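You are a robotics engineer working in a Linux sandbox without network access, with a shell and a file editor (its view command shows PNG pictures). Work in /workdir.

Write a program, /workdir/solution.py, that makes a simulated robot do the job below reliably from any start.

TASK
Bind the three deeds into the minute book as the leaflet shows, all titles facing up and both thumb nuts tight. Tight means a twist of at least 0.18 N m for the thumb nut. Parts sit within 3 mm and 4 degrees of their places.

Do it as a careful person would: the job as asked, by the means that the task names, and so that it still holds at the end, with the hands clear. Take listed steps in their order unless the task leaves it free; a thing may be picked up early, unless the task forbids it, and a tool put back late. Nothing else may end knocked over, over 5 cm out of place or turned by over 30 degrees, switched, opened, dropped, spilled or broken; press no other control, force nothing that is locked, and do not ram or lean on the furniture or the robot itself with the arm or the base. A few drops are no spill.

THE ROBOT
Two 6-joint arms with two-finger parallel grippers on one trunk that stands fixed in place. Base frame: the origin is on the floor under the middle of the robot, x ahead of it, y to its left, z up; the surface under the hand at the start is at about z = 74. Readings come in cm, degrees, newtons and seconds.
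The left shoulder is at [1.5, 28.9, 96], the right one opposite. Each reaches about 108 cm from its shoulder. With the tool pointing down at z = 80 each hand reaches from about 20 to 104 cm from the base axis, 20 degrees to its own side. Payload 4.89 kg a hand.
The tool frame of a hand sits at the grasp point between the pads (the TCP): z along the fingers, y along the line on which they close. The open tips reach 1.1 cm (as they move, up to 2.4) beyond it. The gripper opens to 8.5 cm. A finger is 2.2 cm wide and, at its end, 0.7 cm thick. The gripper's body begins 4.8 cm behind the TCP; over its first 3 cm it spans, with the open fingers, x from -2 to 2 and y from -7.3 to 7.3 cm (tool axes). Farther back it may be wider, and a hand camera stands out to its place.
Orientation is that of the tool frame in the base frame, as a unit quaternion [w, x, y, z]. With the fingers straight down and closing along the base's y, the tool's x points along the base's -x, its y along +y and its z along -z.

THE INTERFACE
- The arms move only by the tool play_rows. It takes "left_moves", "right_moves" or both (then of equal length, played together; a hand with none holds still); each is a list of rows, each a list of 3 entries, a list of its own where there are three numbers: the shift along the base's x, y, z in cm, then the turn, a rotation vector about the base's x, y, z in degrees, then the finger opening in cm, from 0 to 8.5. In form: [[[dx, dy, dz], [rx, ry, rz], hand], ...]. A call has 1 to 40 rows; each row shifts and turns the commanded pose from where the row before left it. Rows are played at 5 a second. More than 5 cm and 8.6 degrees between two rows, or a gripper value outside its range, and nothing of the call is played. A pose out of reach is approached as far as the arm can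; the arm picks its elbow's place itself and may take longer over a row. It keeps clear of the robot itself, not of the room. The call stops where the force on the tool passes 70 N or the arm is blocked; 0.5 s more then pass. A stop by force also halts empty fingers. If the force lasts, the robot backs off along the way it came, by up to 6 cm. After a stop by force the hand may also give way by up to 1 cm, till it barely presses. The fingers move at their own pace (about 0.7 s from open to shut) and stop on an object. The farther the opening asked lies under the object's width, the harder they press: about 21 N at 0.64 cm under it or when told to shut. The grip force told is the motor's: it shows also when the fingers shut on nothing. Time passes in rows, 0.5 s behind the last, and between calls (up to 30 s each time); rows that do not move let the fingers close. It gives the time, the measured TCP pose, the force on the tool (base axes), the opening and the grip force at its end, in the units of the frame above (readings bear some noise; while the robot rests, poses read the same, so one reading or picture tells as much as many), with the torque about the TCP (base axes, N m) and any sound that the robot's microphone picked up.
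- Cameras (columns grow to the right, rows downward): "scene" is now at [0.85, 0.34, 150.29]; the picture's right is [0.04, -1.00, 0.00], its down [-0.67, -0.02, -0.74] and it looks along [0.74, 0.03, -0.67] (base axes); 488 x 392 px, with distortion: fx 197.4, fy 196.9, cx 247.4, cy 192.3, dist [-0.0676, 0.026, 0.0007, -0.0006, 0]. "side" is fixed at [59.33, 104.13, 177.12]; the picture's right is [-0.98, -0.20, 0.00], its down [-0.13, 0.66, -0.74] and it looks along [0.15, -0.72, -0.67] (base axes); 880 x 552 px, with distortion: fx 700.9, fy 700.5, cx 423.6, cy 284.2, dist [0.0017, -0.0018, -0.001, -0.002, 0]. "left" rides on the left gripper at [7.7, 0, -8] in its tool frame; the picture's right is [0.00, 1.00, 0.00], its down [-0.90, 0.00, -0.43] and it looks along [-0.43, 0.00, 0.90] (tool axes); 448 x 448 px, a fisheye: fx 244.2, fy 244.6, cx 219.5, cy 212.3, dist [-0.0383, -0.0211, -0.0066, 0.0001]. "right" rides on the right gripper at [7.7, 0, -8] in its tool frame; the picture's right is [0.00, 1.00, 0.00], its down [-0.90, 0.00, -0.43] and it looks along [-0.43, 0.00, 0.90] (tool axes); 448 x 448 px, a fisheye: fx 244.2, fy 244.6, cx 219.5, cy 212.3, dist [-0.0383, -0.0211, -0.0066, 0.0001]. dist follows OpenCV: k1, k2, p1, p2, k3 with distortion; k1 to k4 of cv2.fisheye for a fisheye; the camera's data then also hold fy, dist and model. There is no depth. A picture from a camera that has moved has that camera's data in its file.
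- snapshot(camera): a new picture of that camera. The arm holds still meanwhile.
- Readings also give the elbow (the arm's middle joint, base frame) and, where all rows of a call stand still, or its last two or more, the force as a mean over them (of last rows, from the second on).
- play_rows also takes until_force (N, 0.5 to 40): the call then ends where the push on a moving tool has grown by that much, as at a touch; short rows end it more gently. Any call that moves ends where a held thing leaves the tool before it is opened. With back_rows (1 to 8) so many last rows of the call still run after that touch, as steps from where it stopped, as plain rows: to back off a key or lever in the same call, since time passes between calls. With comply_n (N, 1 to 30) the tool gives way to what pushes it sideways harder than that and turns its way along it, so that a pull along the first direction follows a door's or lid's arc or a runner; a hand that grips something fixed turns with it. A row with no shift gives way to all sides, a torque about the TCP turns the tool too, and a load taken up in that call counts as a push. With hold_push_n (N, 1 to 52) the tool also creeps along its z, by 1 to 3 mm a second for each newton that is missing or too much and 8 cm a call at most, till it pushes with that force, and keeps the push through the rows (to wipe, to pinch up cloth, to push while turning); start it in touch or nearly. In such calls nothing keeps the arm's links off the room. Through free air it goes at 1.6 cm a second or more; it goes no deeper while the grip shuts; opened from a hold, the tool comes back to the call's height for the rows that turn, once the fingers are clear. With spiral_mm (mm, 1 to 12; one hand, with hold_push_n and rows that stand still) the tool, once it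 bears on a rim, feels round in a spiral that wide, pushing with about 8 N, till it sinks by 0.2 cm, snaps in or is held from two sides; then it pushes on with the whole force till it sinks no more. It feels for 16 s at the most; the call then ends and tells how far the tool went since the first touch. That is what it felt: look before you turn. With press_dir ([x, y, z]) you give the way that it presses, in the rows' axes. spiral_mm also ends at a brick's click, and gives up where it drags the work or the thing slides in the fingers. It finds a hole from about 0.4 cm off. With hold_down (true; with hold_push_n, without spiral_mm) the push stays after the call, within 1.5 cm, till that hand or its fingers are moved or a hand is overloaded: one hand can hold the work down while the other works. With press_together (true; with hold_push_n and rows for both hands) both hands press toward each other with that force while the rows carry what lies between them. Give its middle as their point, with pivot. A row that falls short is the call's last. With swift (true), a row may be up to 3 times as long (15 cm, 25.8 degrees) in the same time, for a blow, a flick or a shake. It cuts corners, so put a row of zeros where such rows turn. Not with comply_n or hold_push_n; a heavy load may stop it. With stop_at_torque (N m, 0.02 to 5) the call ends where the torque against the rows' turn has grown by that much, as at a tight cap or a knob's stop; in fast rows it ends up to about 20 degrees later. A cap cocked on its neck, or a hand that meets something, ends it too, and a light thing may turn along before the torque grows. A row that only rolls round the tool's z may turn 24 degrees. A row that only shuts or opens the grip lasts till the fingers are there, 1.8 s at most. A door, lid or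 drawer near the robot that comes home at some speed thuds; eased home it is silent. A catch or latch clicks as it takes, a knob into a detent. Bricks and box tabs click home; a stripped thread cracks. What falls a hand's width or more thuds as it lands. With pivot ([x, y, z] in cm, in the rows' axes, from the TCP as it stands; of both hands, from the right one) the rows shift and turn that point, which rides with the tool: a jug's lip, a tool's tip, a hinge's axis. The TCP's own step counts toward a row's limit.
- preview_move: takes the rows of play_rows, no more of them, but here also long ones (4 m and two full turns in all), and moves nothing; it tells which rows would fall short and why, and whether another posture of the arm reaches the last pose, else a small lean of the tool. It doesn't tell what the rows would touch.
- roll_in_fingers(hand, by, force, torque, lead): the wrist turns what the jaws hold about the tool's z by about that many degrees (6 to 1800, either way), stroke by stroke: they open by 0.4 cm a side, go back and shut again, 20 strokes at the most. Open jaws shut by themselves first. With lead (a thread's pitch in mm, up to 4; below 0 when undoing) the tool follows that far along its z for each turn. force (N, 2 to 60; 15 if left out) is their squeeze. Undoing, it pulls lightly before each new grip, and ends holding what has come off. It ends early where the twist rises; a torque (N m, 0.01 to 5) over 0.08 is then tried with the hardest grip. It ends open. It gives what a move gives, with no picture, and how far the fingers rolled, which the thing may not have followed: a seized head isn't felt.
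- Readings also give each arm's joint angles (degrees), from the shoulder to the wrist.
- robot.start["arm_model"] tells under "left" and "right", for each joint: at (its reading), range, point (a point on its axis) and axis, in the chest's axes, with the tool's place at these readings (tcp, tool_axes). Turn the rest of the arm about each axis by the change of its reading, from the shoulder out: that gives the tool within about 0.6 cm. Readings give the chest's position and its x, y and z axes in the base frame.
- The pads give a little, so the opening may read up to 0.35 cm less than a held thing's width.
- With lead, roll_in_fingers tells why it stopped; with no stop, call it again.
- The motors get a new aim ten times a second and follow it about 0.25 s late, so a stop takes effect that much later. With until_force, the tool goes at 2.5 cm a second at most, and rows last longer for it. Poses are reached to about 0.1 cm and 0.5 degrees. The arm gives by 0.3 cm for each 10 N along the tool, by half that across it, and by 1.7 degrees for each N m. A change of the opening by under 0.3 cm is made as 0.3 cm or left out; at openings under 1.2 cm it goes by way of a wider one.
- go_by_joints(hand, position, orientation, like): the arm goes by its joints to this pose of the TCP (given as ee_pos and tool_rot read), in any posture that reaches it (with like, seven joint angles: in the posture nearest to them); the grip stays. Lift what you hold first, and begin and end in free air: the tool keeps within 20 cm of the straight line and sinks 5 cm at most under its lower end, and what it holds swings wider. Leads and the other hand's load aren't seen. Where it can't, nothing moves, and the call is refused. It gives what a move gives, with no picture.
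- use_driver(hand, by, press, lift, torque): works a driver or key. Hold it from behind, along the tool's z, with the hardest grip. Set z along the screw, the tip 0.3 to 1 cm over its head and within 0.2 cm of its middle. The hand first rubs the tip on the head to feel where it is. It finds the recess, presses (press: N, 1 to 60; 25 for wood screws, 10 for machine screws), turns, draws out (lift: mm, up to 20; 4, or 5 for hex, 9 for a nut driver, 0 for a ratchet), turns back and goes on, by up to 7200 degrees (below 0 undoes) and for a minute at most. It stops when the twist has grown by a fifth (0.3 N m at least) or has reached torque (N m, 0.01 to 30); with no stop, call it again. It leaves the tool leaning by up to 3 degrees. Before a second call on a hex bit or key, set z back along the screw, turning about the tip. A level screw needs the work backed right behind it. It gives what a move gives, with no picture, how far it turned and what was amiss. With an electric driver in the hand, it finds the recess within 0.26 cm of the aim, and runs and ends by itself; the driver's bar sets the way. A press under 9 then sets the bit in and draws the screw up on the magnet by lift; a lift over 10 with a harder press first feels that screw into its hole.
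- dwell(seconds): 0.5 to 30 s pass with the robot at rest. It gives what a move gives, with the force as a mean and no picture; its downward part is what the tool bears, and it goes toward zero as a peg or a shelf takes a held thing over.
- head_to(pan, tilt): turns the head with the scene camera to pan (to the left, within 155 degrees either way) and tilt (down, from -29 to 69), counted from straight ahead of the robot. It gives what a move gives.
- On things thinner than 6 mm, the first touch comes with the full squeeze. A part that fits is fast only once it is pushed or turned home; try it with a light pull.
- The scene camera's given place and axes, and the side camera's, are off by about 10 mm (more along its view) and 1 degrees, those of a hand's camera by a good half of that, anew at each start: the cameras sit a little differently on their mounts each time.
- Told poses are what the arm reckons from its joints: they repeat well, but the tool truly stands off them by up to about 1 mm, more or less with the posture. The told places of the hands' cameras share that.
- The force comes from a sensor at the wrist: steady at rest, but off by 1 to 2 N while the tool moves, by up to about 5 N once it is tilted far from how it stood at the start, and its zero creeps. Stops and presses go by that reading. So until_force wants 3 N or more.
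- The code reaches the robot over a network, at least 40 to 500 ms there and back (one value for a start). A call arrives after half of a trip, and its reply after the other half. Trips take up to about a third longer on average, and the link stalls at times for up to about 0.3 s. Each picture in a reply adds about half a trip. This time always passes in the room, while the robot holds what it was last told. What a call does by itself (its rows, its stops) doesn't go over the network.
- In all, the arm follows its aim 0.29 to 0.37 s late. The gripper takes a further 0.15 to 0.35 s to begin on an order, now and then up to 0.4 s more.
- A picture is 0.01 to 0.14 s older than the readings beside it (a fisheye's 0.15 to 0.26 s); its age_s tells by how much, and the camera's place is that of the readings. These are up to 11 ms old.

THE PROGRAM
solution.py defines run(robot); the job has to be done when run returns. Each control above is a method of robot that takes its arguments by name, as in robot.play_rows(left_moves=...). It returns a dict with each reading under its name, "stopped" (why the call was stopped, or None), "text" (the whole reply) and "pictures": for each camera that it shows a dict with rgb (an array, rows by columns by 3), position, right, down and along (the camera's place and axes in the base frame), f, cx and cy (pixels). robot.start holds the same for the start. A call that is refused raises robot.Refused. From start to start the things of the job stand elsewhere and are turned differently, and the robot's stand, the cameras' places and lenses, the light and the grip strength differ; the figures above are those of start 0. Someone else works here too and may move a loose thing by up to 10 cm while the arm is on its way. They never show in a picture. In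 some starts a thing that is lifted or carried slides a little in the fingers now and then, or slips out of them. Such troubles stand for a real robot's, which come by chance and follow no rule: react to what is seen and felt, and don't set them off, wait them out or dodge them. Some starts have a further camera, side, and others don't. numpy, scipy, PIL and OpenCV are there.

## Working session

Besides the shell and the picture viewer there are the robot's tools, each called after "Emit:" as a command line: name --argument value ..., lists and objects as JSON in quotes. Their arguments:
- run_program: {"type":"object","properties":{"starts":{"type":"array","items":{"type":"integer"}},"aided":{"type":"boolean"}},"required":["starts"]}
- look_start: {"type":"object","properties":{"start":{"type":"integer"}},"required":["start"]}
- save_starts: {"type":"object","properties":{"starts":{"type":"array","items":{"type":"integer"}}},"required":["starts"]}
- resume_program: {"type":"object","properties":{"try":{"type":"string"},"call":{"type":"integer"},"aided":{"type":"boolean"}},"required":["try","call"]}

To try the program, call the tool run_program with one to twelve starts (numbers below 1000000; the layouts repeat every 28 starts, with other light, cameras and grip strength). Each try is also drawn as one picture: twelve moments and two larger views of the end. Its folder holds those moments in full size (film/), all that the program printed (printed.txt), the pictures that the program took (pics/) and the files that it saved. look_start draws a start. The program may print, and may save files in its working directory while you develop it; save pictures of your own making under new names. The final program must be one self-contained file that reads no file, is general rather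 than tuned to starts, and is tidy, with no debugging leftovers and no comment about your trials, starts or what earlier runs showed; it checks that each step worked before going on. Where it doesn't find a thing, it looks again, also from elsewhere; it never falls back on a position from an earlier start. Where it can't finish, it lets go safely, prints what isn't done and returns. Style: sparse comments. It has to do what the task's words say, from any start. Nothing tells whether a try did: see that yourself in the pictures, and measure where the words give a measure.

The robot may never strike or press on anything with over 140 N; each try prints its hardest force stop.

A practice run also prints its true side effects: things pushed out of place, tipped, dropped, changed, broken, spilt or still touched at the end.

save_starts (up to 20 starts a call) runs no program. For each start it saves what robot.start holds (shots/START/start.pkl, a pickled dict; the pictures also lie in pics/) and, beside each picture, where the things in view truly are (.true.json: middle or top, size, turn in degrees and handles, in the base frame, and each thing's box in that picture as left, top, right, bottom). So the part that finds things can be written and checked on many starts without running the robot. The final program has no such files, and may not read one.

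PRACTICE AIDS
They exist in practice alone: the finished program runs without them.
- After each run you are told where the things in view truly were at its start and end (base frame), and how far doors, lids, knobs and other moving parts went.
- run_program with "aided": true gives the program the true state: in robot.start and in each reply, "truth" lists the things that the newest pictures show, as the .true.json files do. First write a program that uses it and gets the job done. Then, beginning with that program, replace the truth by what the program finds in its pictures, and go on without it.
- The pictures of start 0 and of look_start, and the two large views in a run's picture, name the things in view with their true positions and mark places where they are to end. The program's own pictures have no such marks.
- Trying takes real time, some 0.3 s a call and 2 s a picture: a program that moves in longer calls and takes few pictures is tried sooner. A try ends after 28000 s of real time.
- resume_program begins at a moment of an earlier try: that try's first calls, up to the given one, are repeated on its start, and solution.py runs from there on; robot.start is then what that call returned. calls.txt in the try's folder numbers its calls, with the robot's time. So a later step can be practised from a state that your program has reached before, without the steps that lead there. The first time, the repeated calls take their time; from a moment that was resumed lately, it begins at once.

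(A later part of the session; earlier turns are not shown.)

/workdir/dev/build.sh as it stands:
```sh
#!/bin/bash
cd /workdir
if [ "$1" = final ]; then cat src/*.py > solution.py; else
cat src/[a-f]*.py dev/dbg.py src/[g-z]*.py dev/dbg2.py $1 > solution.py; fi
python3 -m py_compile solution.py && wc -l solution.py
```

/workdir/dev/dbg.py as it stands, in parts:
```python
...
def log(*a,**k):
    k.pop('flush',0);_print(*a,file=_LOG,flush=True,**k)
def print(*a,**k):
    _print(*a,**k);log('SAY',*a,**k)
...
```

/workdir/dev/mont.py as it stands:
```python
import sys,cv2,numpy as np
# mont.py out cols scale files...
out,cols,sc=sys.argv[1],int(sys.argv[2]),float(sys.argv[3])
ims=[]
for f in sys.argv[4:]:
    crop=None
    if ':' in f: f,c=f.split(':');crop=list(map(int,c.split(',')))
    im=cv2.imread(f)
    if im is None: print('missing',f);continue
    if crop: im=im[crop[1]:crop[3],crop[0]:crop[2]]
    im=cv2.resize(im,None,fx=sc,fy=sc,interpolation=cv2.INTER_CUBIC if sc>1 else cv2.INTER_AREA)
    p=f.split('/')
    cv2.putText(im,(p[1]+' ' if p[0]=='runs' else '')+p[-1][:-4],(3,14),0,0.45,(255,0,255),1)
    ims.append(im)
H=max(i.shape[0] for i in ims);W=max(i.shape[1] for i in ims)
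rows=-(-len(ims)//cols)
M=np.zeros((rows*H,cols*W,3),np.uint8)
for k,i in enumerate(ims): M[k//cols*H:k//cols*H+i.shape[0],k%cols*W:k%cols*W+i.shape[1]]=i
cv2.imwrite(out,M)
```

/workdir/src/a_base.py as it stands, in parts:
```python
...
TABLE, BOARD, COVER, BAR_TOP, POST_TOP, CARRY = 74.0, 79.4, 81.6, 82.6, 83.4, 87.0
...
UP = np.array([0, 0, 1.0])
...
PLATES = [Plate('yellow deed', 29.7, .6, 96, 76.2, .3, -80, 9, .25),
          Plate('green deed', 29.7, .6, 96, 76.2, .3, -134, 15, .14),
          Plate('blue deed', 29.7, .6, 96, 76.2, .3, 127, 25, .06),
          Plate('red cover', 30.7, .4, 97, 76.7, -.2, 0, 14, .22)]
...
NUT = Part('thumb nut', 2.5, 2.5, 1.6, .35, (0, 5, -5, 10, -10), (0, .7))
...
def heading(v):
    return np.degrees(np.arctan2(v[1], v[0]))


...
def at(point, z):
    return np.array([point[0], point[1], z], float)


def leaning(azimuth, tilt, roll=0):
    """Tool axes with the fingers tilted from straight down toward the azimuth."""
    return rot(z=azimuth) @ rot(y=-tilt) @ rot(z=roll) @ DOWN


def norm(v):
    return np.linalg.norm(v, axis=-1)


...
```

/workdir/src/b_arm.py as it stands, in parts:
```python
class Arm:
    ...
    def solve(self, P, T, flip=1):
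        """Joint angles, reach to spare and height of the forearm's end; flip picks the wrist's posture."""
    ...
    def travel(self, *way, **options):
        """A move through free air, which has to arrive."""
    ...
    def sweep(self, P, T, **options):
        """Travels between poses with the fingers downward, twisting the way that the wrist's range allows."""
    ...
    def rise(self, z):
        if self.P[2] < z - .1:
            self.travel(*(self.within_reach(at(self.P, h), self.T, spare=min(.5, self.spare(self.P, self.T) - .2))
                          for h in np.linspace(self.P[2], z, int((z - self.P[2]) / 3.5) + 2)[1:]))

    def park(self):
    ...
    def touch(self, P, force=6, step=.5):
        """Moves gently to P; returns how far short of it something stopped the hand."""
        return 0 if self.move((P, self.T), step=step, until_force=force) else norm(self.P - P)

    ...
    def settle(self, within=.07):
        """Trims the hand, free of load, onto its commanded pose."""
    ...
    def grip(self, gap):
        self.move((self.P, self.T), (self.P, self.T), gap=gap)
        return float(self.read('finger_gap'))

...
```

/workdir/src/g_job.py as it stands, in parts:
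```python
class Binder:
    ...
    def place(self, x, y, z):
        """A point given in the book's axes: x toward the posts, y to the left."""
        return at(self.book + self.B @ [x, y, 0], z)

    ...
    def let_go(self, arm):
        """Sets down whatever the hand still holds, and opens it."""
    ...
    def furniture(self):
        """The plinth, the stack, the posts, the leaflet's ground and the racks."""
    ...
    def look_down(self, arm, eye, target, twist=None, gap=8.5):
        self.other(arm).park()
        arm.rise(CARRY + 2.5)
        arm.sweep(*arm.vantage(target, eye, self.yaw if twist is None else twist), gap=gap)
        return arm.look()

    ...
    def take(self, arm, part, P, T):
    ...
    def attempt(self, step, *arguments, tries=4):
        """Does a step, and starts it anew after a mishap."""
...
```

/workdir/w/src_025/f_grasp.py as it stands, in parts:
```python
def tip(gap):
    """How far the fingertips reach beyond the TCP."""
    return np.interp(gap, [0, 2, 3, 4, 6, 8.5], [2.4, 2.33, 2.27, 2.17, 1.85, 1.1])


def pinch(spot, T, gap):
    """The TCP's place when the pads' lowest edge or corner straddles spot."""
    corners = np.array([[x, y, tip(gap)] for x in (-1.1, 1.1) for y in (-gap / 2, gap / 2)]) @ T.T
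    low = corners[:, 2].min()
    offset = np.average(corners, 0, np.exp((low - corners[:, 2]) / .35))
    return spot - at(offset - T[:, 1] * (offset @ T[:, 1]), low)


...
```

```bash
cd /workdir; sed -n 318,336p runs/032_start139/log.txt | cut -c1-700; echo; grep -h "went since" runs/032_*/log.txt | sed -e 's/dP.*F \[/F [/; s/NOTOK q \[[^]]*\]//' | cut -c1-330
```

```text
  t=475 l [84.87 25.36 89.43] dP [ 0.02  0.02 -0.07] dR [ 0.1  0.2 -0.1] F [0.8, 0.3, 1.2] M [0.0, 0.22, -0.01] g 2.48 20.9
  t=477 l [95.64 10.35 88.97] dP [ 0.1   0.12 -0.03] dR [ 0.1 -0.1 -0.2] F [0.4, 0.7, 1.7] M [-0.06, 0.2, -0.03] g 2.48 20.8
  t=479 l [95.63 10.28 87.24] dP [ 0.09  0.05 -0.  ] dR [ 0.1 -0.1 -0.2] F [0.7, 0.6, 1.5] M [-0.05, 0.23, -0.01] g 2.48 20.8
  t=481 l [95.6  10.25 86.2 ] dP [0.06 0.02 0.06] dR [ 0.1 -0.1 -0.2] F [0.5, 0.3, 2.4] M [0.01, 0.17, 0.01] g 2.48 20.5
  t=484 l [95.48 10.27 85.82] dP [0. 0. 0.] dR [0. 0. 0.] F [-2.7, -0.5, 0.0] M [0.02, 0.35, 0.0] g 2.48 21.0 NOTOK q [ 14  61   0  54 149  98  11] the left tool went since the first touch: [-0.11, 0.03, -0.37] stopped in row 2 (left hand): the force on the tool passed its limit at 70 N (the readings are from after the stop); the commanded pose is now the measured one
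  t=485 l [95.47 10.27 85.82] dP [-0.01  0.    0.25] dR [ 0.  -0.3 -0. ] F [-2.7, 0.4, 2.7] M [0.06, 0.37, 0.01] g 2.48 21.0
  t=487 l [95.7  10.7  85.79] dP [0.06 0.09 0.22] dR [-0.2 -0.1  0.2] F [-4.5, 1.2, 2.7] M [0.23, 0.22, 0.07] g 2.48 20.6
  t=488 l [95.71 10.69 85.79] dP [ 0.01 -0.01 -0.35] dR [-0.2  0.   0.2] F [-2.9, -0.6, -5.8] M [0.25, 0.17, 0.06] g 2.48 21.1
  t=489 l [95.71 10.7  85.79] dP [0.01 0.   0.  ] dR [-0.2  0.   0.2] F [-7.2, -0.5, -0.9] M [0.29, 0.24, 0.06] g 2.48 21.0
  t=491 l [95.71 10.69 85.79] dP [ 0.01 -0.01  0.  ] dR [-0.2  0.   0.2] F [-0.2, -1.1, 2.2] M [0.26, 0.07, 0.07] g 3.29 0.1
  t=494 l [95.7  10.26 85.97] dP [0.14 0.05 0.18] dR [ 0.3 -0.2  0.3] F [1.0, 0.6, 1.4] M [-0.07, 0.18, 0.03] g 3.29 0.0
  t=494 l [95.69 10.25 85.55] dP [0.14 0.06 0.19] dR [ 0.1 -0.4  0.3] F [1.1, 1.1, 1.5] M [-0.11, 0.22, -0.02] g 3.29 0.0
  t=496 l [95.71 10.17 85.57] dP [ 0.16 -0.02  0.21] dR [ 0.  -0.4  0.2] F [2.2, -1.3, 2.0] M [-0.16, 0.2, -0.02] g 2.48 20.7
  t=497 l [95.71 10.17 85.57] dP [0.13 0.05 0.21] dR [ 0.  -0.5  0.2] F [1.9, 0.3, 3.6] M [-0.12, 0.24, -0.03] g 2.48 20.8
  t=502 l [95.85 10.65 85.56] dP [ 0.08 -0.03  0.2 ] dR [-0.6 -0.2  0.1] F [-0.5, -3.7, 2.6] M [0.22, 0.06, 0.07] g 2.48 20.7
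  t=504 l [95.83 10.73 85.54] dP [0.06 0.05 0.18] dR [-0.6 -0.2  0.1] F [-0.3, -0.7, 2.5] M [0.24, 0.04, 0.05] g 3.29 0.1
STROKE [96.06 10.31 83.4 ] 0.02 (153.0, [96.0, 10.3, 83.9])
STEP spin -19.450407263427543 25 t=504
  t=506 l [95.78 10.5  85.5 ] dP [0.18 0.09 0.14] dR [-0.1 -0.2 -0. ] F [0.5, 0.1, 2.5] M [0.1, 0.23, 0.0] g 3.29 0.1

  t=500 l [92.   15.97 86.07] F [-0.7, 0.8, 0.7] M [0.0, 0.13, -0.04] g 2.48 36.3  the left tool went since the first touch: [-0.06, 0.01, -0.01] stopped in row 2 (left hand): it sank and bears again, or is held from two sides; the commanded pose is now the measured one
  t=693 l [91.99 23.85 85.99] F [-0.2, 1.3, 1.9] M [-0.07, 0.14, -0.05] g 2.48 36.7  the left tool went since the first touch: [-0.02, 0.0, -0.02] stopped in row 2 (left hand): it sank and bears again, or is held from two sides; the commanded pose is now the measured one
  t=538 l [89.72  1.42 86.03] F [-1.7, -1.5, 2.3] M [0.18, -0.07, 0.13] g 2.48 28.2  the left tool went since the first touch: [0.0, 0.0, -0.01] stopped in row 2 (left hand): it sank and bears again, or is held from two sides; the commanded pose is now the measured one
  t=711 l [90.55  9.33 86.08] F [-0.1, -1.7, 1.7] M [0.13, -0.21, 0.09] g 2.48 28.8  the left tool went since the first touch: [0.09, -0.01, -0.01] stopped in row 2 (left hand): it sank and bears again, or is held from two sides; the commanded pose is now the measured one
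  t=515 l [97.89 20.78 86.07] F [-2.0, 0.0, 1.9] M [-0.06, -0.02, -0.04] g 2.48 36.7  the left tool went since the first touch: [-0.02, -0.01, 0.0] stopped in row 2 (left hand): it sank and bears again, or is held from two sides; the commanded pose is now the measured one
  t=633 l [97.4  28.67 86.04] F [-1.2, 0.5, 2.2] M [-0.14, -0.08, -0.02] g 2.48 37.0  the left tool went since the first touch: [-0.02, -0.01, -0.01] stopped in row 2 (left hand): it sank and bears again, or is held from two sides; the commanded pose is now the measured one
  t=477 l [93.73 11.49 86.06] F [-1.5, 1.4, 0.2] M [-0.06, -0.14, -0.13] g 2.47 29.6  the left tool went since the first touch: [0.01, 0.01, 0.0] stopped in row 2 (left hand): it sank and bears again, or is held from two sides; the commanded pose is now the measured one
  t=604 l [94.33 19.51 86.06] F [-0.2, 0.4, 0.2] M [-0.08, -0.22, -0.08] g 2.52 30.0  the left tool went since the first touch: [-0.14, 0.04, -0.11] stopped in row 2 (left hand): it sank and bears again, or is held from two sides; the commanded pose is now the measured one
  t=576 l [88.31 25.94 86.05] F [0.7, 1.3, 3.7] M [-0.16, 0.48, -0.08] g 2.49 30.2  the left tool went since the first touch: [0.01, -0.01, -0.01] stopped in row 2 (left hand): it sank and bears again, or is held from two sides; the commanded pose is now the measured one
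  t=717 l [87.92 33.88 86.01] F [1.1, 1.6, 4.2] M [-0.34, 0.49, -0.14] g 2.49 29.9  the left tool went since the first touch: [0.03, 0.01, -0.01] stopped in row 2 (left hand): it sank and bears again, or is held from two sides; the commanded pose is now the measured one
  t=548 l [92.64 20.81 86.  ] F [1.7, -1.0, -1.8] M [0.16, 0.0, 0.02] g 2.48 36.7  the left tool went since the first touch: [-0.02, 0.0, -0.01] stopped in row 2 (left hand): it sank and bears again, or is held from two sides; the commanded pose is now the measured one
  t=706 l [92.83 28.73 86.13] F [0.7, -1.7, -0.3] M [0.31, -0.02, 0.12] g 2.48 36.4  the left tool went since the first touch: [-0.01, -0.01, -0.01] stopped in row 2 (left hand): it sank and bears again, or is held from two sides; the commanded pose is now the measured one
  t=592 l [95.7  8.6 86. ] F [0.1, -0.9, 1.2] M [0.12, 0.04, 0.06] g 2.48 25.5  the left tool went since the first touch: [-0.04, 0.01, -0.01] stopped in row 2 (left hand): it sank and bears again, or is held from two sides; the commanded pose is now the measured one
  t=806 l [96.2  16.58 86.1 ] F [-2.9, 0.1, 1.4] M [0.21, 0.03, 0.09] g 2.48 26.4  the left tool went since the first touch: [-0.14, 0.13, -0.16] stopped in row 2 (left hand): it sank and bears again, or is held from two sides; the commanded pose is now the measured one
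  t=553 l [92.21 -3.14 86.01] F [0.6, -0.7, 0.4] M [0.05, -0.07, 0.01] g 2.52 35.5  the left tool went since the first touch: [-0.35, 0.1, -0.18] stopped in row 2 (left hand): it sank and bears again, or is held from two sides; the commanded pose is now the measured one
  t=678 l [93.22  4.75 86.12] F [1.1, 0.2, 0.1] M [0.07, -0.06, 0.02] g 2.48 35.8  the left tool went since the first touch: [-0.32, 0.1, -0.13] stopped in row 2 (left hand): it sank and bears again, or is held from two sides; the commanded pose is now the measured one
  t=576 l [90.8  19.17 86.07] F [1.2, 1.4, 1.9] M [-0.16, 0.09, -0.15] g 2.48 40.2  the left tool went since the first touch: [-0.09, -0.02, -0.03] stopped in row 2 (left hand): it sank and bears again, or is held from two sides; the commanded pose is now the measured one
  t=493 l [98.07 12.61 86.12] F [2.2, -1.3, 2.2] M [0.11, 0.13, 0.09] g 2.48 22.5  the left tool went since the first touch: [0.04, 0.0, -0.01] stopped in row 2 (left hand): it sank and bears again, or is held from two sides; the commanded pose is now the measured one
  t=663 l [98.38 20.63 86.  ] F [-3.0, 1.3, 1.9] M [-0.04, 0.18, 0.0] g 2.48 21.4  the left tool went since the first touch: [-0.12, 0.07, -0.01] stopped in row 2 (left hand): it sank and bears again, or is held from two sides; the commanded pose is now the measured one
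  t=661 l [95.86 21.43 86.09] F [-0.1, -0.7, 1.6] M [0.01, 0.01, -0.01] g 2.47 43.7  the left tool went since the first touch: [-0.03, -0.01, 0.0] stopped in row 2 (left hand): it sank and bears again, or is held from two sides; the commanded pose is now the measured one
  t=484 l [95.48 10.27 85.82] F [-2.7, -0.5, 0.0] M [0.02, 0.35, 0.0] g 2.48 21.0  the left tool went since the first touch: [-0.11, 0.03, -0.37] stopped in row 2 (left hand): the force on the tool passed its limit at 70 N (the readings are from after the stop); the commanded pose is now the measured one
  t=682 l [95.24 18.31 86.02] F [2.4, -0.3, 2.6] M [0.02, 0.28, 0.05] g 2.48 20.4  the left tool went since the first touch: [-0.29, 0.16, -0.13] stopped in row 2 (left hand): it sank and bears again, or is held from two sides; the commanded pose is now the measured one
```

```bash
cd /workdir; F='s/yellow[^;]*;//; s/green[^;]*;//; s/blue[^;]*;//; s/red[^;]*;//; s/back[^;]*;//'; sed -n 400,424p runs/032_start116/log.txt | sed -e "$F" | cut -c1-330; echo; sed -n 268,292p runs/032_start123/log.txt | sed -e "$F"| cut -c1-330; echo;  sed -n 255,285p runs/032_start124/log.txt | sed -e "$F"| cut -c1-330
```

```text
FIND find_bar None 0.2s
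  t=668 l [81.18 -4.41 90.  ] dP [-0.05 -0.01  0.  ] dR [ 0.2 -0.2  0.1] F [-0.2, 0.4, 1.5] M [-0.06, -0.02, -0.01] g 3.52 0.1
LOOK v048 left |     clamp bar [90.5, 5.4, 82.1] y-95.0 t0.0 z[81.6, 82.6]; thumb nut [73.3, -4.1, 82.4] y-89.0 t0.0 z[81.6, 83.2]; thumb nut [90.1, 1.4, 83.4] y98.0 t0.0 z[82.6, 84.2]; 
FIND find_nut Found(point=([73.41, -4.17, 81.6 ]), yaw=0, score=np.float32(0.8815596)) 0.0s
STEP take left thumb nut t=668
  t=670 l [72.95 -4.1  89.47] dP [ 0.01  0.06 -0.03] dR [-0.  -0.1 -0.2] F [-2.6, -0.9, 1.2] M [0.15, -0.21, 0.1] g 3.52 0.0
  t=671 l [72.95 -4.15 87.03] dP [0.01 0.01 0.03] dR [ 0.1 -0.  -0.1] F [-2.8, -1.3, 2.1] M [0.18, -0.16, 0.14] g 3.52 0.0
  t=673 l [72.94 -4.15 84.46] dP [0.   0.01 0.  ] dR [ 0.1 -0.  -0.1] F [-2.0, -1.4, 1.8] M [0.21, -0.09, 0.15] g 3.52 0.0
  t=674 l [72.93 -4.15 84.48] dP [-0.01  0.01  0.02] dR [ 0.1 -0.  -0.1] F [-2.2, -1.8, 1.9] M [0.2, -0.15, 0.14] g 2.53 27.1
  t=676 l [72.91 -4.16 89.54] dP [0. 0. 0.] dR [0. 0. 0.] F [-2.5, -1.2, 1.0] M [0.17, -0.21, 0.1] g 0.0 20.7 NOTOK q [ 30  42   0  84 158 106  24] stopped in row 2 (left hand): the held thing left the tool; the commanded pose is now the measured one
SAY the left arm did not get through; trying again
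  t=677 l [72.91 -4.16 89.55] dP [0.   0.   0.01] dR [0. 0. 0.] F [-2.1, -1.4, 1.0] M [0.19, -0.16, 0.12] g 0.0 20.5
  t=678 l [72.91 -4.16 89.55] dP [0.   0.   0.01] dR [0. 0. 0.] F [-2.1, -1.3, 1.2] M [0.18, -0.15, 0.11] g 1.2 0.1
  t=680 l [ 72.92  -4.15 104.02] dP [0.01 0.01 0.02] dR [ 0.   0.1 -0. ] F [-1.7, -1.6, 1.3] M [0.21, -0.09, 0.13] g 1.2 0.1
  t=684 l [ 54.96  50.01 111.99] dP [-0.04  0.01 -0.01] dR [-0.  -0.1  0. ] F [0.2, -0.1, 0.7] M [0.04, 0.05, -0.01] g 1.2 0.0
STEP screw 4 t=684
  t=688 l [ 81.09   6.29 105.24] dP [0.   0.08 0.02] dR [-0.1  0.1  0.1] F [-0.8, -0.6, 1.5] M [0.11, -0.08, 0.01] g 8.51 0.0
LOOK v049 left |     clamp bar [90.5, 5.4, 82.1] y-95.0 t0.0 z[81.6, 82.6]; thumb nut [73.3, -4.3, 82.4] y-87.0 t0.0 z[81.6, 83.2]; thumb nut [90.1, 1.4, 83.4] y98.0 t0.0 z[82.6, 84.2]; 
FIND find_nut None 0.0s
STEP start_nut -21.034065265555295 t=688
  t=691 l [ 81.07   6.19 105.24] dP [-0.02 -0.02  0.02] dR [-0.1  0.1  0.1] F [-1.2, -0.1, 1.2] M [0.03, -0.15, 0.0] g 8.51 0.1
LOOK v050 left |     clamp bar [90.5, 5.4, 82.1] y-95.0 t0.0 z[81.6, 82.6]; thumb nut [73.3, -4.3, 82.4] y-87.0 t0.0 z[81.6, 83.2]; thumb nut [90.1, 1.4, 83.4] y98.0 t0.0 z[82.6, 84.2]; 
FIND find_nut Found(point=([73.5 , -4.46, 81.6 ]), yaw=0, score=np.float32(0.93683714)) 0.0s
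FIND find_nut None 0.0s
FIND find_bar None 0.2s

  t=462 l [70.05 17.32 77.37] dP [0.06 0.09 0.09] dR [-0.2 -0.1 -0.4] F [1.0, -0.3, 4.3] M [0.03, -0.1, 0.0] g 0.0 16.4
  t=464 l [69.96 17.3  89.49] dP [-0.03  0.07 -0.01] dR [-0.2 -0.  -0.4] F [0.5, 0.4, 0.2] M [-0.06, 0.03, -0.02] g 0.0 21.2
  t=468 l [69.76  9.6  89.99] dP [-0.03  0.02 -0.01] dR [ 0.2  0.  -0.5] F [-0.2, 0.5, 0.8] M [-0.1, -0.05, -0.02] g 3.0 0.0
LOOK v038 left |     clamp bar [70.2, 17.1, 74.5] y-92.0 t0.0 z[74.0, 75.0]; thumb nut [81.1, 24.4, 82.4] y-18.0 t0.0 z[81.6, 83.2]; thumb nut [79.6, 2.5, 82.4] y-42.0 t0.0 z[81.6, 83.2]; 
FIND find_bar Found(point=([70.11, 17.32, 74.  ]), yaw=(88.0), score=(1.2393033733741619)) 0.1s
STEP take left clamp bar t=468
  t=470 l [69.9  17.39 89.48] dP [-0.01  0.06 -0.02] dR [-0.1  0.2 -0.2] F [0.3, 0.2, 0.4] M [-0.05, 0.02, -0.03] g 3.0 0.0
  t=471 l [69.9  17.37 86.97] dP [-0.01  0.04 -0.03] dR [ 0.1 -0.2 -0.2] F [0.2, 0.4, 0.7] M [-0.07, 0.01, -0.01] g 3.0 0.0
  t=476 l [69.9  17.41 76.62] dP [-0.01  0.08  0.01] dR [ 0.1 -0.2 -0.2] F [0.5, -0.4, 1.3] M [0.04, 0.06, -0.01] g 3.0 0.0
  t=478 l [69.9  17.41 76.64] dP [-0.01  0.08  0.03] dR [ 0.1 -0.2 -0.2] F [-0.1, -0.1, 1.2] M [-0.04, -0.03, -0.01] g 2.04 25.9
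  t=479 l [69.82 17.39 88.05] dP [0. 0. 0.] dR [0. 0. 0.] F [-0.4, 0.2, 0.8] M [-0.05, -0.04, -0.02] g 0.0 20.8 NOTOK q [ 10  31   0  92 128  91 -82] stopped in row 4 (left hand): the held thing left the tool; the commanded pose is now the measured one
SAY the left arm did not get through; trying again
  t=480 l [69.85 17.41 88.01] dP [ 0.03  0.02 -0.04] dR [0.  0.2 0. ] F [0.4, 0.2, 0.8] M [-0.04, 0.05, -0.02] g 0.0 20.6
  t=482 l [69.85 17.41 88.01] dP [ 0.03  0.02 -0.04] dR [0.  0.2 0. ] F [0.0, 0.1, 1.3] M [-0.02, 0.01, -0.02] g 1.18 0.1
  t=484 l [ 69.76  17.41 104.  ] dP [-0.06  0.02  0.  ] dR [0.  0.2 0. ] F [0.5, 0.2, 0.1] M [-0.03, 0.06, -0.03] g 1.18 0.1
  t=487 l [ 54.95  50.04 111.97] dP [-0.05  0.04 -0.03] dR [-0.3 -0.2  0.2] F [0.1, 0.0, 0.4] M [0.02, 0.01, -0.04] g 1.18 0.1
STEP fetch clamp bar t=487
  t=490 l [ 79.46  33.46 114.3 ] dP [ 0.01 -0.07 -0.06] dR [ 0.2  0.1 -0.1] F [0.6, 0.9, 0.4] M [-0.14, 0.07, -0.02] g 8.51 0.0
LOOK v039 left |     clamp bar [70.1, 17.2, 74.5] y-90.0 t0.0 z[74.0, 75.0]; thumb nut [81.1, 24.4, 82.4] y-18.0 t0.0 z[81.6, 83.2]; thumb nut [79.6, 2.5, 82.4] y-42.0 t0.0 z[81.6, 83.2]; 
FIND find_bar Found(point=([70.09, 17.07, 74.  ]), yaw=(90.0), score=(0.6316149748070471)) 3.1s
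FIND find_nut None 0.0s
  t=497 l [70.02  9.35 89.96] dP [-0.07 -0.02 -0.04] dR [ 0.1 -0.1 -0. ] F [0.2, 0.6, 1.0] M [-0.1, 0.03, -0.02] g 2.96 0.0
LOOK v040 left |     clamp bar [70.1, 17.2, 74.5] y-90.0 t0.0 z[74.0, 75.0]; thumb nut [81.1, 24.4, 82.4] y-18.0 t0.0 z[81.6, 83.2]; thumb nut [79.6, 2.5, 82.4] y-42.0 t0.0 z[81.6, 83.2]; 
FIND find_bar Found(point=([70.09, 17.37, 74.  ]), yaw=(90.0), score=(1.2247121859605088)) 0.1s
STEP take left clamp bar t=497

STEP fetch clamp bar t=398
  t=400 r [ 81.43  -8.82 103.96] dP [-0.03  0.04 -0.04] dR [-0.   0.3 -0. ] F [-0.2, 0.2, 0.6] M [-0.01, -0.02, -0.03] g 3.75 0.1
  t=404 r [ 54.98 -50.05 112.  ] dP [-0.02 -0.05  0.  ] dR [0.1 0.1 0.1] F [0.1, 0.1, 0.4] M [0.0, 0.02, -0.01] g 3.75 0.1
  t=406 l [ 77.91  22.71 114.3 ] dP [-0.07 -0.11 -0.06] dR [0.2 0.2 0.1] F [-0.5, -0.6, 0.8] M [0.08, -0.06, 0.0] g 8.47 0.1
LOOK v033 left |     clamp bar [67.4, 8.2, 74.5] y78.0 t0.0 z[74.0, 75.0]; thumb nut [76.0, -8.3, 82.4] y64.0 t0.0 z[81.6, 83.2]; thumb nut [81.3, -8.9, 82.4] y179.0 t0.0 z[81.6, 83.2]; 
FIND find_bar Found(point=([67.61,  8.23, 74.  ]), yaw=(77.5), score=(0.7226775553513374)) 3.0s
FIND find_nut None 0.0s
  t=412 l [ 54.91  49.91 111.99] dP [-0.09 -0.09 -0.01] dR [ 0.3 -0.4 -0.2] F [-0.2, -0.9, 0.5] M [0.14, -0.02, -0.02] g 8.47 0.0
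  t=417 r [69.24 15.73 90.  ] dP [-0.04 -0.02  0.  ] dR [-0.3 -0.  -0. ] F [-0.2, 0.0, 0.8] M [0.03, -0.06, -0.01] g 3.05 0.0
LOOK v034 right |     clamp bar [67.4, 8.2, 74.5] y78.0 t0.0 z[74.0, 75.0]; thumb nut [76.0, -8.3, 82.4] y64.0 t0.0 z[81.6, 83.2]; thumb nut [81.3, -8.9, 82.4] y179.0 t0.0 z[81.6, 83.2]; 
FIND find_bar Found(point=([67.33,  8.34, 74.  ]), yaw=(78.0), score=(1.075995869976701)) 0.1s
STEP take right clamp bar t=417
  t=419 r [67.13  8.55 89.41] dP [-0.03  0.04 -0.09] dR [-0.1  0.2  0.1] F [-0.1, 0.0, 0.3] M [-0.03, -0.01, -0.03] g 3.05 0.0
  t=420 r [67.13  8.57 86.95] dP [-0.03  0.06 -0.05] dR [-0.3  0.2  0.1] F [-0.1, 0.0, 0.5] M [-0.05, 0.02, -0.02] g 3.05 0.1
  t=425 r [67.21  8.6  77.31] dP [0. 0. 0.] dR [0. 0. 0.] F [-0.4, 0.0, 1.7] M [-0.06, -0.05, -0.01] g 3.05 0.0 NOTOK q [ 27  50   0  81 144  82 -49] stopped in row 21 (right hand): the force on the tool changed by as much as was asked; the commanded pose now lies on the row's line, as far along as the tool got
  t=426 r [67.22  8.6  77.31] dP [0.01 0.   0.  ] dR [0.2 0.1 0. ] F [-0.2, 0.2, 1.4] M [-0.07, -0.03, 0.0] g 3.05 0.2
SAY the clamp bar was missed; trying again
  t=429 r [ 67.15   8.57 103.97] dP [-0.06 -0.03 -0.03] dR [ 0.2  0.1 -0.1] F [0.3, -0.2, -0.1] M [0.02, 0.06, -0.01] g 3.05 0.1
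  t=433 r [ 54.92 -50.06 112.  ] dP [-0.08 -0.06 -0.  ] dR [ 0.2 -0.  -0.5] F [0.0, 0.0, 0.6] M [-0.02, 0.02, -0.05] g 3.05 0.1
STEP fetch clamp bar t=433
  t=436 l [ 77.92  22.69 114.35] dP [-0.06 -0.13 -0.01] dR [ 0.4  0.  -0. ] F [-0.3, -0.1, 0.8] M [0.01, -0.01, 0.01] g 8.47 0.1
LOOK v035 left |     clamp bar [66.4, 0.3, 74.5] y78.0 t0.0 z[74.0, 75.0]; thumb nut [76.0, -8.3, 82.4] y64.0 t0.0 z[81.6, 83.2]; thumb nut [81.3, -8.9, 82.4] y179.0 t0.0 z[81.6, 83.2]; 
FIND find_bar Found(point=([66.48,  0.5 , 74.  ]), yaw=(77.0), score=(0.8161936286931614)) 3.1s
FIND find_nut None 0.0s
  t=442 l [ 54.92  49.92 111.96] dP [-0.08 -0.08 -0.04] dR [ 0.2 -0.2 -0.3] F [0.2, -0.9, 0.9] M [0.13, 0.03, 0.0] g 8.47 0.0
  t=446 r [68.12  7.97 89.95] dP [-0.09 -0.03 -0.05] dR [ 0.   0.2 -0.1] F [0.0, -0.2, 0.8] M [0.02, 0.02, -0.02] g 3.05 0.2
LOOK v036 right |     clamp bar [66.4, 0.3, 74.5] y78.0 t0.0 z[74.0, 75.0]; thumb nut [76.0, -8.3, 82.4] y64.0 t0.0 z[81.6, 83.2]; thumb nut [81.3, -8.9, 82.4] y179.0 t0.0 z[81.6, 83.2]; 
FIND find_bar Found(point=([66.33,  0.28, 74.  ]), yaw=(77.0), score=(1.1075803173244703)) 0.1s
STEP take right clamp bar t=446
  t=448 r [66.11  0.41 89.5 ] dP [-0.06 -0.04  0.  ] dR [ 0.3 -0.2 -0.1] F [-0.1, -0.1, -0.1] M [-0.03, 0.01, 0.0] g 3.05 0.0
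  t=449 r [66.13  0.41 86.97] dP [-0.04 -0.04 -0.03] dR [ 0.1  0.  -0.1] F [-0.1, 0.0, 0.3] M [-0.05, 0.01, -0.01] g 3.05 0.1
```

```bash
cd /workdir; mkdir -p w; python3 dev/mont.py w/m1.png 2 1.6 runs/032_start125/v057.png runs/032_start125/v048.png runs/032_start130/v037.png runs/032_start130/v035.png
```

```text
(no output)
```

View /workdir/w/m1.png

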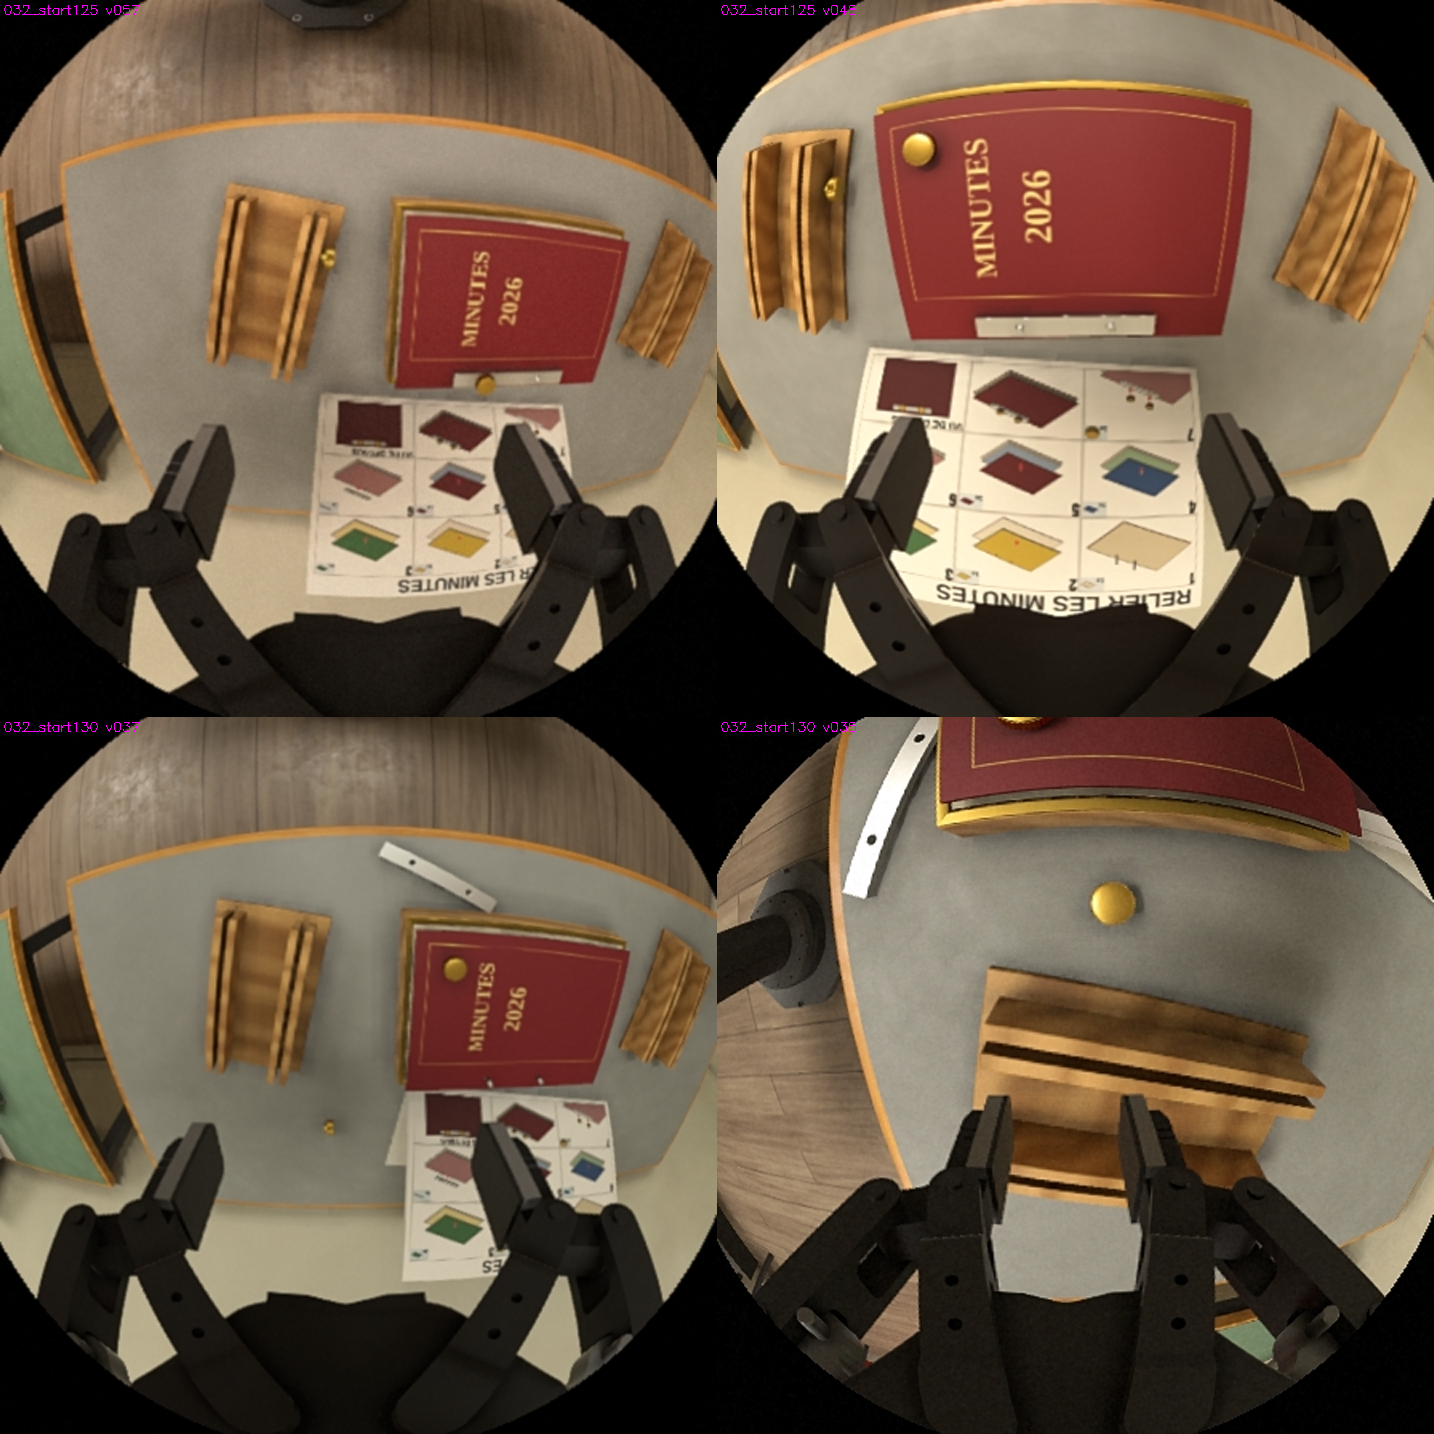

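```bash
cd /workdir; cp -r src w/src_032; cat dev/pre18.py; cat > dev/e23.py <<'EOF'


def run(robot):
    job = Binder(robot)
    job.attempt(job.survey)
    for plate in PLATES: job.attempt(job.lay, plate)
    job.attempt(job.fetch, NUT)
    arm = job.left
    rng = np.random.default_rng(int(abs(job.book[0] * 1000)))
    def nut(near):
        return np.array(min((t['centre'] for t in NUTS), key=lambda c: norm(np.array(c) - near)), float)
    def close(c, twist=None, a=arm):
        job.look_down(a, at(c, 98), at(c, c[2] - 1), job.yaw if twist is None else twist, 3.5)
        return nut(c)
    def carry(c, to, low, width, twist, twist2, lean=0, ground=COVER, a=arm):
        T, U = leaning(twist, lean), leaning(twist2, lean)
        part = NUT._replace(width=width)
        job.take(a, part, pinch(at(c, ground + low), T, width), T)
        P = pinch(to + low * UP, U, width)
        a.sweep(at(P, CARRY + 2.5), U); a.travel((P + 2 * UP, U)); a.touch(P - .3 * UP, force=4, step=.25)
        a.grip(width + .8); a.rise(CARRY + 2.5)
    def tumble(c, tipped, az):
        h0, h1 = (1.25, .8) if tipped else (.8, 1.25)
        def pose(lean, z):
            T = leaning(az, lean)
            return at(c, COVER + z) - T @ [(-.3 if tipped else .3) * -1, 0, tip(2.5)], T
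        P, T = pose(-50, h0)
        log('LOWEST', [(p + np.array([[x, 0, tip(2.5)] for x in (-1.1, 1.1)]) @ t.T)[:, 2].min() - COVER for p, t in (pose(-50, h0), pose(40, h1))], [arm.solve(*pose(l, 2)) for l in (-50, 0, 40)])
        arm.sweep(P + 4 * UP, T, gap=3.5); arm.settle(.1); arm.touch(P)
        arm.grip(0)
        arm.travel(*(pose(l, 2.2) for l in range(-50, 41, 6)))
        arm.touch(pose(40, h1 - .3)[0], force=4, step=.25)
        arm.grip(3.5); arm.rise(CARRY + 2.5)
    job.look_down(arm, job.place(-9, 0, 112), at(job.book, COVER))
    c = close(nut(at(job.book, 90)))
    to = job.place(-4, 3, COVER)
    carry(c, to, .35, 2.5, job.yaw, job.yaw, 15)
    c = close(to + UP)
    for k in range(5):
        try: tumble(c, k % 2, job.yaw + 90)
        except Trouble as t: print('tumble', t); job.let_go(arm)
        job.look_down(arm, job.place(-9, 0, 112), at(job.book, COVER))
        c = close(c, job.yaw + (0 if k < 2 else 90))
    # tipped, axis along the book's y: move it about, held by its faces
    twist, ground = job.yaw, COVER
    racks = job.furniture()[4:]
    rack = max(racks, key=lambda b: b.top[1]); ry = heading(rack.axes[:, 0])
    for to, tw in ((job.place(-5, -4, COVER), job.yaw + 40), (job.place(-17, 14, TABLE), job.yaw + rng.uniform(-20, 20)), (at(rack.top - 5 * rack.axes[:, 0], 75), ry + 90)):
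        try: carry(c, to, .6, 1.6, twist, tw, 0, ground)
        except Trouble as t: print('carry', t); job.let_go(arm)
        twist, ground = tw, to[2]
        c = close(to + UP)
        c = close(c, job.yaw + 80)
        if ground < 80:
            job.look_down(arm, job.place(-17, 20, 122), job.place(-8, 20, 74))
            job.look_down(arm, job.place(-8, 40, 118), job.place(-8, 40, 74))
    arm.park()
EOF
dev/build.sh dev/e23.py
```

```text
def restore(robot,run):
    d=_pk.load(open(f'/workdir/runs/{run}/state.pkl','rb'));job=Binder(robot);job.__dict__.update(d['job'])
    job.racks={k:{n:Found(*p) for n,p in v.items()} for k,v in d['racks'].items()}
    for a,(m,c) in zip(job.arms,d['cal']):
        a.mount,a.cast=m,c;g=float(a.read('finger_gap'));a.gap=0 if a.read('grip_force')>5 else round(g,1)
    return job

def run(robot):
    y=robot.start['left_ee_pos'][1]
    name='025_start0' if y<3 else '025_start22' if y<13 else '025_start7'
    job=restore(robot,name);L=job.left
    axis=job.place(9.3,-4,POST_TOP);az=L.bearing(axis)
    cams=['side','scene','left','right']
    def yaw():
        def near(r): return [t for t in r.get('truth') or [] if t['name']=='thumb nut' and norm(np.array(t['centre'])-axis)<2]
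        n=near(L.reply)
        for c in list(cams):
            if n: break
            try: r=robot.snapshot(camera=c)
            except robot.Refused: cams.remove(c);continue
            n=near(r);log('cam',c,[t['name'] for t in r.get('truth') or []], 'truth' in r)
            if n: cams.remove(c);cams.insert(0,c)
        return n[0]['yaw'] if n else None
    def mz(): return float(L.read('torque')[2])
1156 solution.py
```

Emit:
run_program --starts '[0,3,7,10,17,22,24,118]' --aided true

```text
start 0: the program ran to its end; ended at 547 s after 277 calls; force stops 0; side effects: none; picture: runs/033_start0/film.png
truly, at the start (base frame, cm): yellow punched deed middle [83.1, -32.5, 85.5], turned 1.0 degrees; green punched deed middle [82.8, 27.3, 85.5], turned 175.0 degrees; blue punched deed middle [83.0, -23.5, 85.5], turned 1.0 degrees; red book cover middle [83.6, 36.3, 86.0], turned 175.0 degrees; clamp bar middle [67.6, 12.8, 74.5], turned -95.0 degrees; thumb nut middle [86.3, 48.9, 74.8], turned -99.0 degrees; thumb nut middle [88.4, -16.8, 74.8], turned 90.0 degrees; back board middle [86.4, 4.0, 81.2], turned -95.0 degrees
truly, at the end (base frame, cm): yellow punched deed middle [86.3, 4.0, 79.7], turned -94.0 degrees; green punched deed middle [86.4, 4.0, 80.3], turned -94.0 degrees; blue punched deed middle [86.4, 4.0, 80.9], turned -94.0 degrees; red book cover middle [86.4, 4.0, 81.4], turned -94.0 degrees; clamp bar middle [67.2, 12.9, 74.5], turned -92.0 degrees; thumb nut middle [70.1, 23.2, 75.3], turned 147.0 degrees; thumb nut middle [88.4, -16.8, 74.8], turned 90.0 degrees
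carry the left arm did not get through
carry the thumb nut was missed

start 3: the program ran to its end; ended at 559 s after 283 calls; force stops 0; side effects: none; picture: runs/033_start3/film.png
truly, at the start (base frame, cm): yellow punched deed middle [84.0, -22.1, 85.5], turned -21.0 degrees; green punched deed middle [87.3, 43.8, 85.5], turned 177.0 degrees; blue punched deed middle [87.1, -13.6, 85.5], turned -21.0 degrees; red book cover middle [87.7, 52.8, 86.0], turned 177.0 degrees; clamp bar middle [65.2, 17.5, 74.5], turned -83.0 degrees; thumb nut middle [68.8, 38.7, 74.8], turned -128.0 degrees; thumb nut middle [63.7, -0.2, 74.8], turned 150.0 degrees; deed holder middle [85.6, -17.9, 77.0], turned -111.0 degrees; back board middle [83.1, 16.4, 81.2], turned -92.0 degrees
truly, at the end (base frame, cm): yellow punched deed middle [83.2, 16.4, 79.7], turned -92.0 degrees; green punched deed middle [83.2, 16.5, 80.3], turned -92.0 degrees; blue punched deed middle [83.2, 16.3, 80.9], turned -92.0 degrees; red book cover middle [83.2, 16.4, 81.4], turned -92.0 degrees; clamp bar middle [65.2, 17.5, 74.5], turned -83.0 degrees; thumb nut middle [82.3, 48.9, 76.2], turned -82.0 degrees; thumb nut middle [63.7, -0.2, 74.8], turned 150.0 degrees

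start 7: the program ran to its end; ended at 600 s after 272 calls; force stops 0; side effects: none; picture: runs/033_start7/film.png
truly, at the start (base frame, cm): yellow punched deed middle [80.6, -17.8, 85.5], turned 16.0 degrees; green punched deed middle [85.0, 45.9, 85.5], turned 177.0 degrees; blue punched deed middle [78.1, -9.2, 85.5], turned 16.0 degrees; red book cover middle [85.4, 54.9, 86.0], turned 177.0 degrees; clamp bar middle [69.2, 24.6, 74.5], turned -116.0 degrees; thumb nut middle [95.4, 63.7, 74.8], turned -44.0 degrees; thumb nut middle [68.4, 8.2, 74.8], turned -100.0 degrees; deed holder middle [79.3, -13.5, 77.0], turned -74.0 degrees
truly, at the end (base frame, cm): yellow punched deed middle [86.5, 20.2, 79.7], turned -95.0 degrees; green punched deed middle [86.5, 20.2, 80.3], turned -95.0 degrees; blue punched deed middle [86.4, 20.2, 80.9], turned -95.0 degrees; red book cover middle [86.6, 20.1, 81.4], turned -95.0 degrees; clamp bar middle [69.2, 24.6, 74.5], turned -116.0 degrees; thumb nut middle [82.2, 26.0, 82.4], turned -15.0 degrees; thumb nut middle [68.4, 8.2, 74.8], turned -100.0 degrees
the left arm did not get through; trying again
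carry the thumb nut was missed
carry the thumb nut was missed
carry the thumb nut was missed

start 10: the program ran to its end; ended at 623 s after 289 calls; force stops 0; side effects: none; picture: runs/033_start10/film.png
truly, at the start (base frame, cm): yellow punched deed middle [86.9, -14.0, 85.5], turned -9.0 degrees; green punched deed middle [80.5, 52.6, 85.5], turned 159.0 degrees; blue punched deed middle [88.3, -5.1, 85.5], turned -9.0 degrees; red book cover middle [83.7, 61.0, 86.0], turned 159.0 degrees; clamp bar middle [66.3, 12.0, 74.5], turned -97.0 degrees; thumb nut middle [66.1, 34.6, 74.8], turned -37.0 degrees; thumb nut middle [87.2, 4.0, 74.8], turned -78.0 degrees; back board middle [83.4, 23.6, 81.2], turned -89.0 degrees
truly, at the end (base frame, cm): yellow punched deed middle [83.3, 23.6, 79.7], turned -89.0 degrees; green punched deed middle [83.4, 23.6, 80.3], turned -89.0 degrees; blue punched deed middle [83.3, 23.6, 80.9], turned -89.0 degrees; red book cover middle [83.4, 23.6, 81.4], turned -89.0 degrees; clamp bar middle [66.3, 12.0, 74.5], turned -97.0 degrees; thumb nut middle [77.3, 58.7, 76.2], turned 64.0 degrees; thumb nut middle [87.2, 4.0, 74.8], turned -78.0 degrees
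the thumb nut was missed; trying again

start 17: the program ran to its end; ended at 649 s after 289 calls; force stops 0; side effects: none; picture: runs/033_start17/film.png
truly, at the start (base frame, cm): yellow punched deed middle [88.9, -33.8, 85.5], turned 6.0 degrees; green punched deed middle [84.6, 30.2, 85.5], turned -177.0 degrees; blue punched deed middle [87.9, -24.9, 85.5], turned 6.0 degrees; red book cover middle [84.1, 39.2, 86.0], turned -177.0 degrees; clamp bar middle [72.4, 23.4, 74.5], turned 179.0 degrees; thumb nut middle [66.0, -4.2, 74.8], turned -107.0 degrees; thumb nut middle [66.4, 11.0, 74.8], turned 140.0 degrees; back board middle [82.5, 3.8, 81.2], turned -94.0 degrees; deed holder middle [88.4, -29.3, 77.0], turned -84.0 degrees
truly, at the end (base frame, cm): yellow punched deed middle [82.6, 3.8, 79.7], turned -94.0 degrees; green punched deed middle [82.6, 3.9, 80.3], turned -94.0 degrees; blue punched deed middle [82.6, 3.7, 80.9], turned -94.0 degrees; red book cover middle [82.6, 3.9, 81.4], turned -94.0 degrees; clamp bar middle [72.4, 23.7, 74.5], turned 175.0 degrees; thumb nut middle [66.2, 22.0, 74.8], turned -60.0 degrees; thumb nut middle [66.4, 11.0, 74.8], turned 140.0 degrees
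the right arm did not get through; trying again
carry the left arm did not get through

start 22: the program ran to its end; ended at 590 s after 286 calls; force stops 0; side effects: none; picture: runs/033_start22/film.png
truly, at the start (base frame, cm): yellow punched deed middle [86.8, -19.3, 85.5], turned -1.0 degrees; green punched deed middle [92.3, 43.4, 85.5], turned 178.0 degrees; blue punched deed middle [86.9, -10.3, 85.5], turned -1.0 degrees; red book cover middle [92.7, 52.4, 86.0], turned 178.0 degrees; clamp bar middle [72.0, 9.0, 74.5], turned -99.0 degrees; thumb nut middle [71.6, 38.3, 74.8], turned 90.0 degrees; thumb nut middle [66.8, 5.8, 74.8], turned -41.0 degrees; back board middle [87.9, 15.9, 81.2], turned -95.0 degrees; deed holder middle [86.8, -14.8, 77.0], turned -91.0 degrees
truly, at the end (base frame, cm): yellow punched deed middle [88.0, 16.0, 79.7], turned -95.0 degrees; green punched deed middle [88.0, 16.0, 80.3], turned -95.0 degrees; blue punched deed middle [88.0, 15.9, 80.9], turned -95.0 degrees; red book cover middle [88.0, 15.9, 81.4], turned -95.0 degrees; clamp bar middle [72.0, 9.0, 74.5], turned -99.0 degrees; thumb nut middle [87.3, 48.3, 76.2], turned 98.0 degrees; thumb nut middle [66.8, 5.8, 74.8], turned -41.0 degrees

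start 24: the program ran to its end; ended at 670 s after 276 calls; force stops 0; side effects: none; picture: runs/033_start24/film.png
truly, at the start (base frame, cm): yellow punched deed middle [85.7, -21.2, 85.5], turned -3.0 degrees; green punched deed middle [79.7, 40.4, 85.5], turned 167.0 degrees; blue punched deed middle [86.2, -12.2, 85.5], turned -3.0 degrees; red book cover middle [81.7, 49.2, 86.0], turned 167.0 degrees; clamp bar middle [68.4, 2.7, 74.5], turned -77.0 degrees; thumb nut middle [72.5, 31.2, 74.8], turned 101.0 degrees; thumb nut middle [91.4, -34.6, 74.8], turned 110.0 degrees; back board middle [85.3, 11.6, 81.2], turned -90.0 degrees; deed holder middle [85.9, -16.7, 77.0], turned -93.0 degrees
truly, at the end (base frame, cm): yellow punched deed middle [85.3, 11.5, 79.7], turned -90.0 degrees; green punched deed middle [85.3, 11.4, 80.3], turned -90.0 degrees; blue punched deed middle [85.3, 11.4, 80.9], turned -90.0 degrees; red book cover middle [85.3, 11.6, 81.4], turned -90.0 degrees; clamp bar middle [68.4, 2.7, 74.5], turned -77.0 degrees; thumb nut middle [75.9, 46.0, 76.3], turned -97.0 degrees; thumb nut middle [91.4, -34.6, 74.8], turned 110.0 degrees; deed holder middle [80.7, 44.9, 77.0], turned -102.0 degrees

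start 118: the program ran to its end; ended at 583 s after 290 calls; force stops 0; side effects: none; picture: runs/033_start118/film.png
truly, at the start (base frame, cm): yellow punched deed middle [79.1, -22.2, 85.5], turned 5.0 degrees; green punched deed middle [83.7, 38.3, 85.5], turned 178.0 degrees; blue punched deed middle [78.3, -13.3, 85.5], turned 5.0 degrees; red book cover middle [84.0, 47.3, 86.0], turned 178.0 degrees; clamp bar middle [67.1, 13.8, 74.5], turned 74.0 degrees; thumb nut middle [70.7, 31.2, 74.8], turned 92.0 degrees; thumb nut middle [83.5, -5.2, 74.8], turned -78.0 degrees; deed holder middle [78.7, -17.8, 77.0], turned -85.0 degrees
truly, at the end (base frame, cm): yellow punched deed middle [85.3, 16.3, 79.7], turned -95.0 degrees; green punched deed middle [85.4, 16.2, 80.3], turned -95.0 degrees; blue punched deed middle [85.3, 16.2, 80.9], turned -95.0 degrees; red book cover middle [85.4, 16.2, 81.4], turned -95.0 degrees; clamp bar middle [67.1, 13.8, 74.5], turned 74.0 degrees; thumb nut middle [79.0, 43.0, 76.2], turned -68.0 degrees; thumb nut middle [83.5, -5.2, 74.8], turned -78.0 degrees
the back board was not seen well enough; trying again
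```

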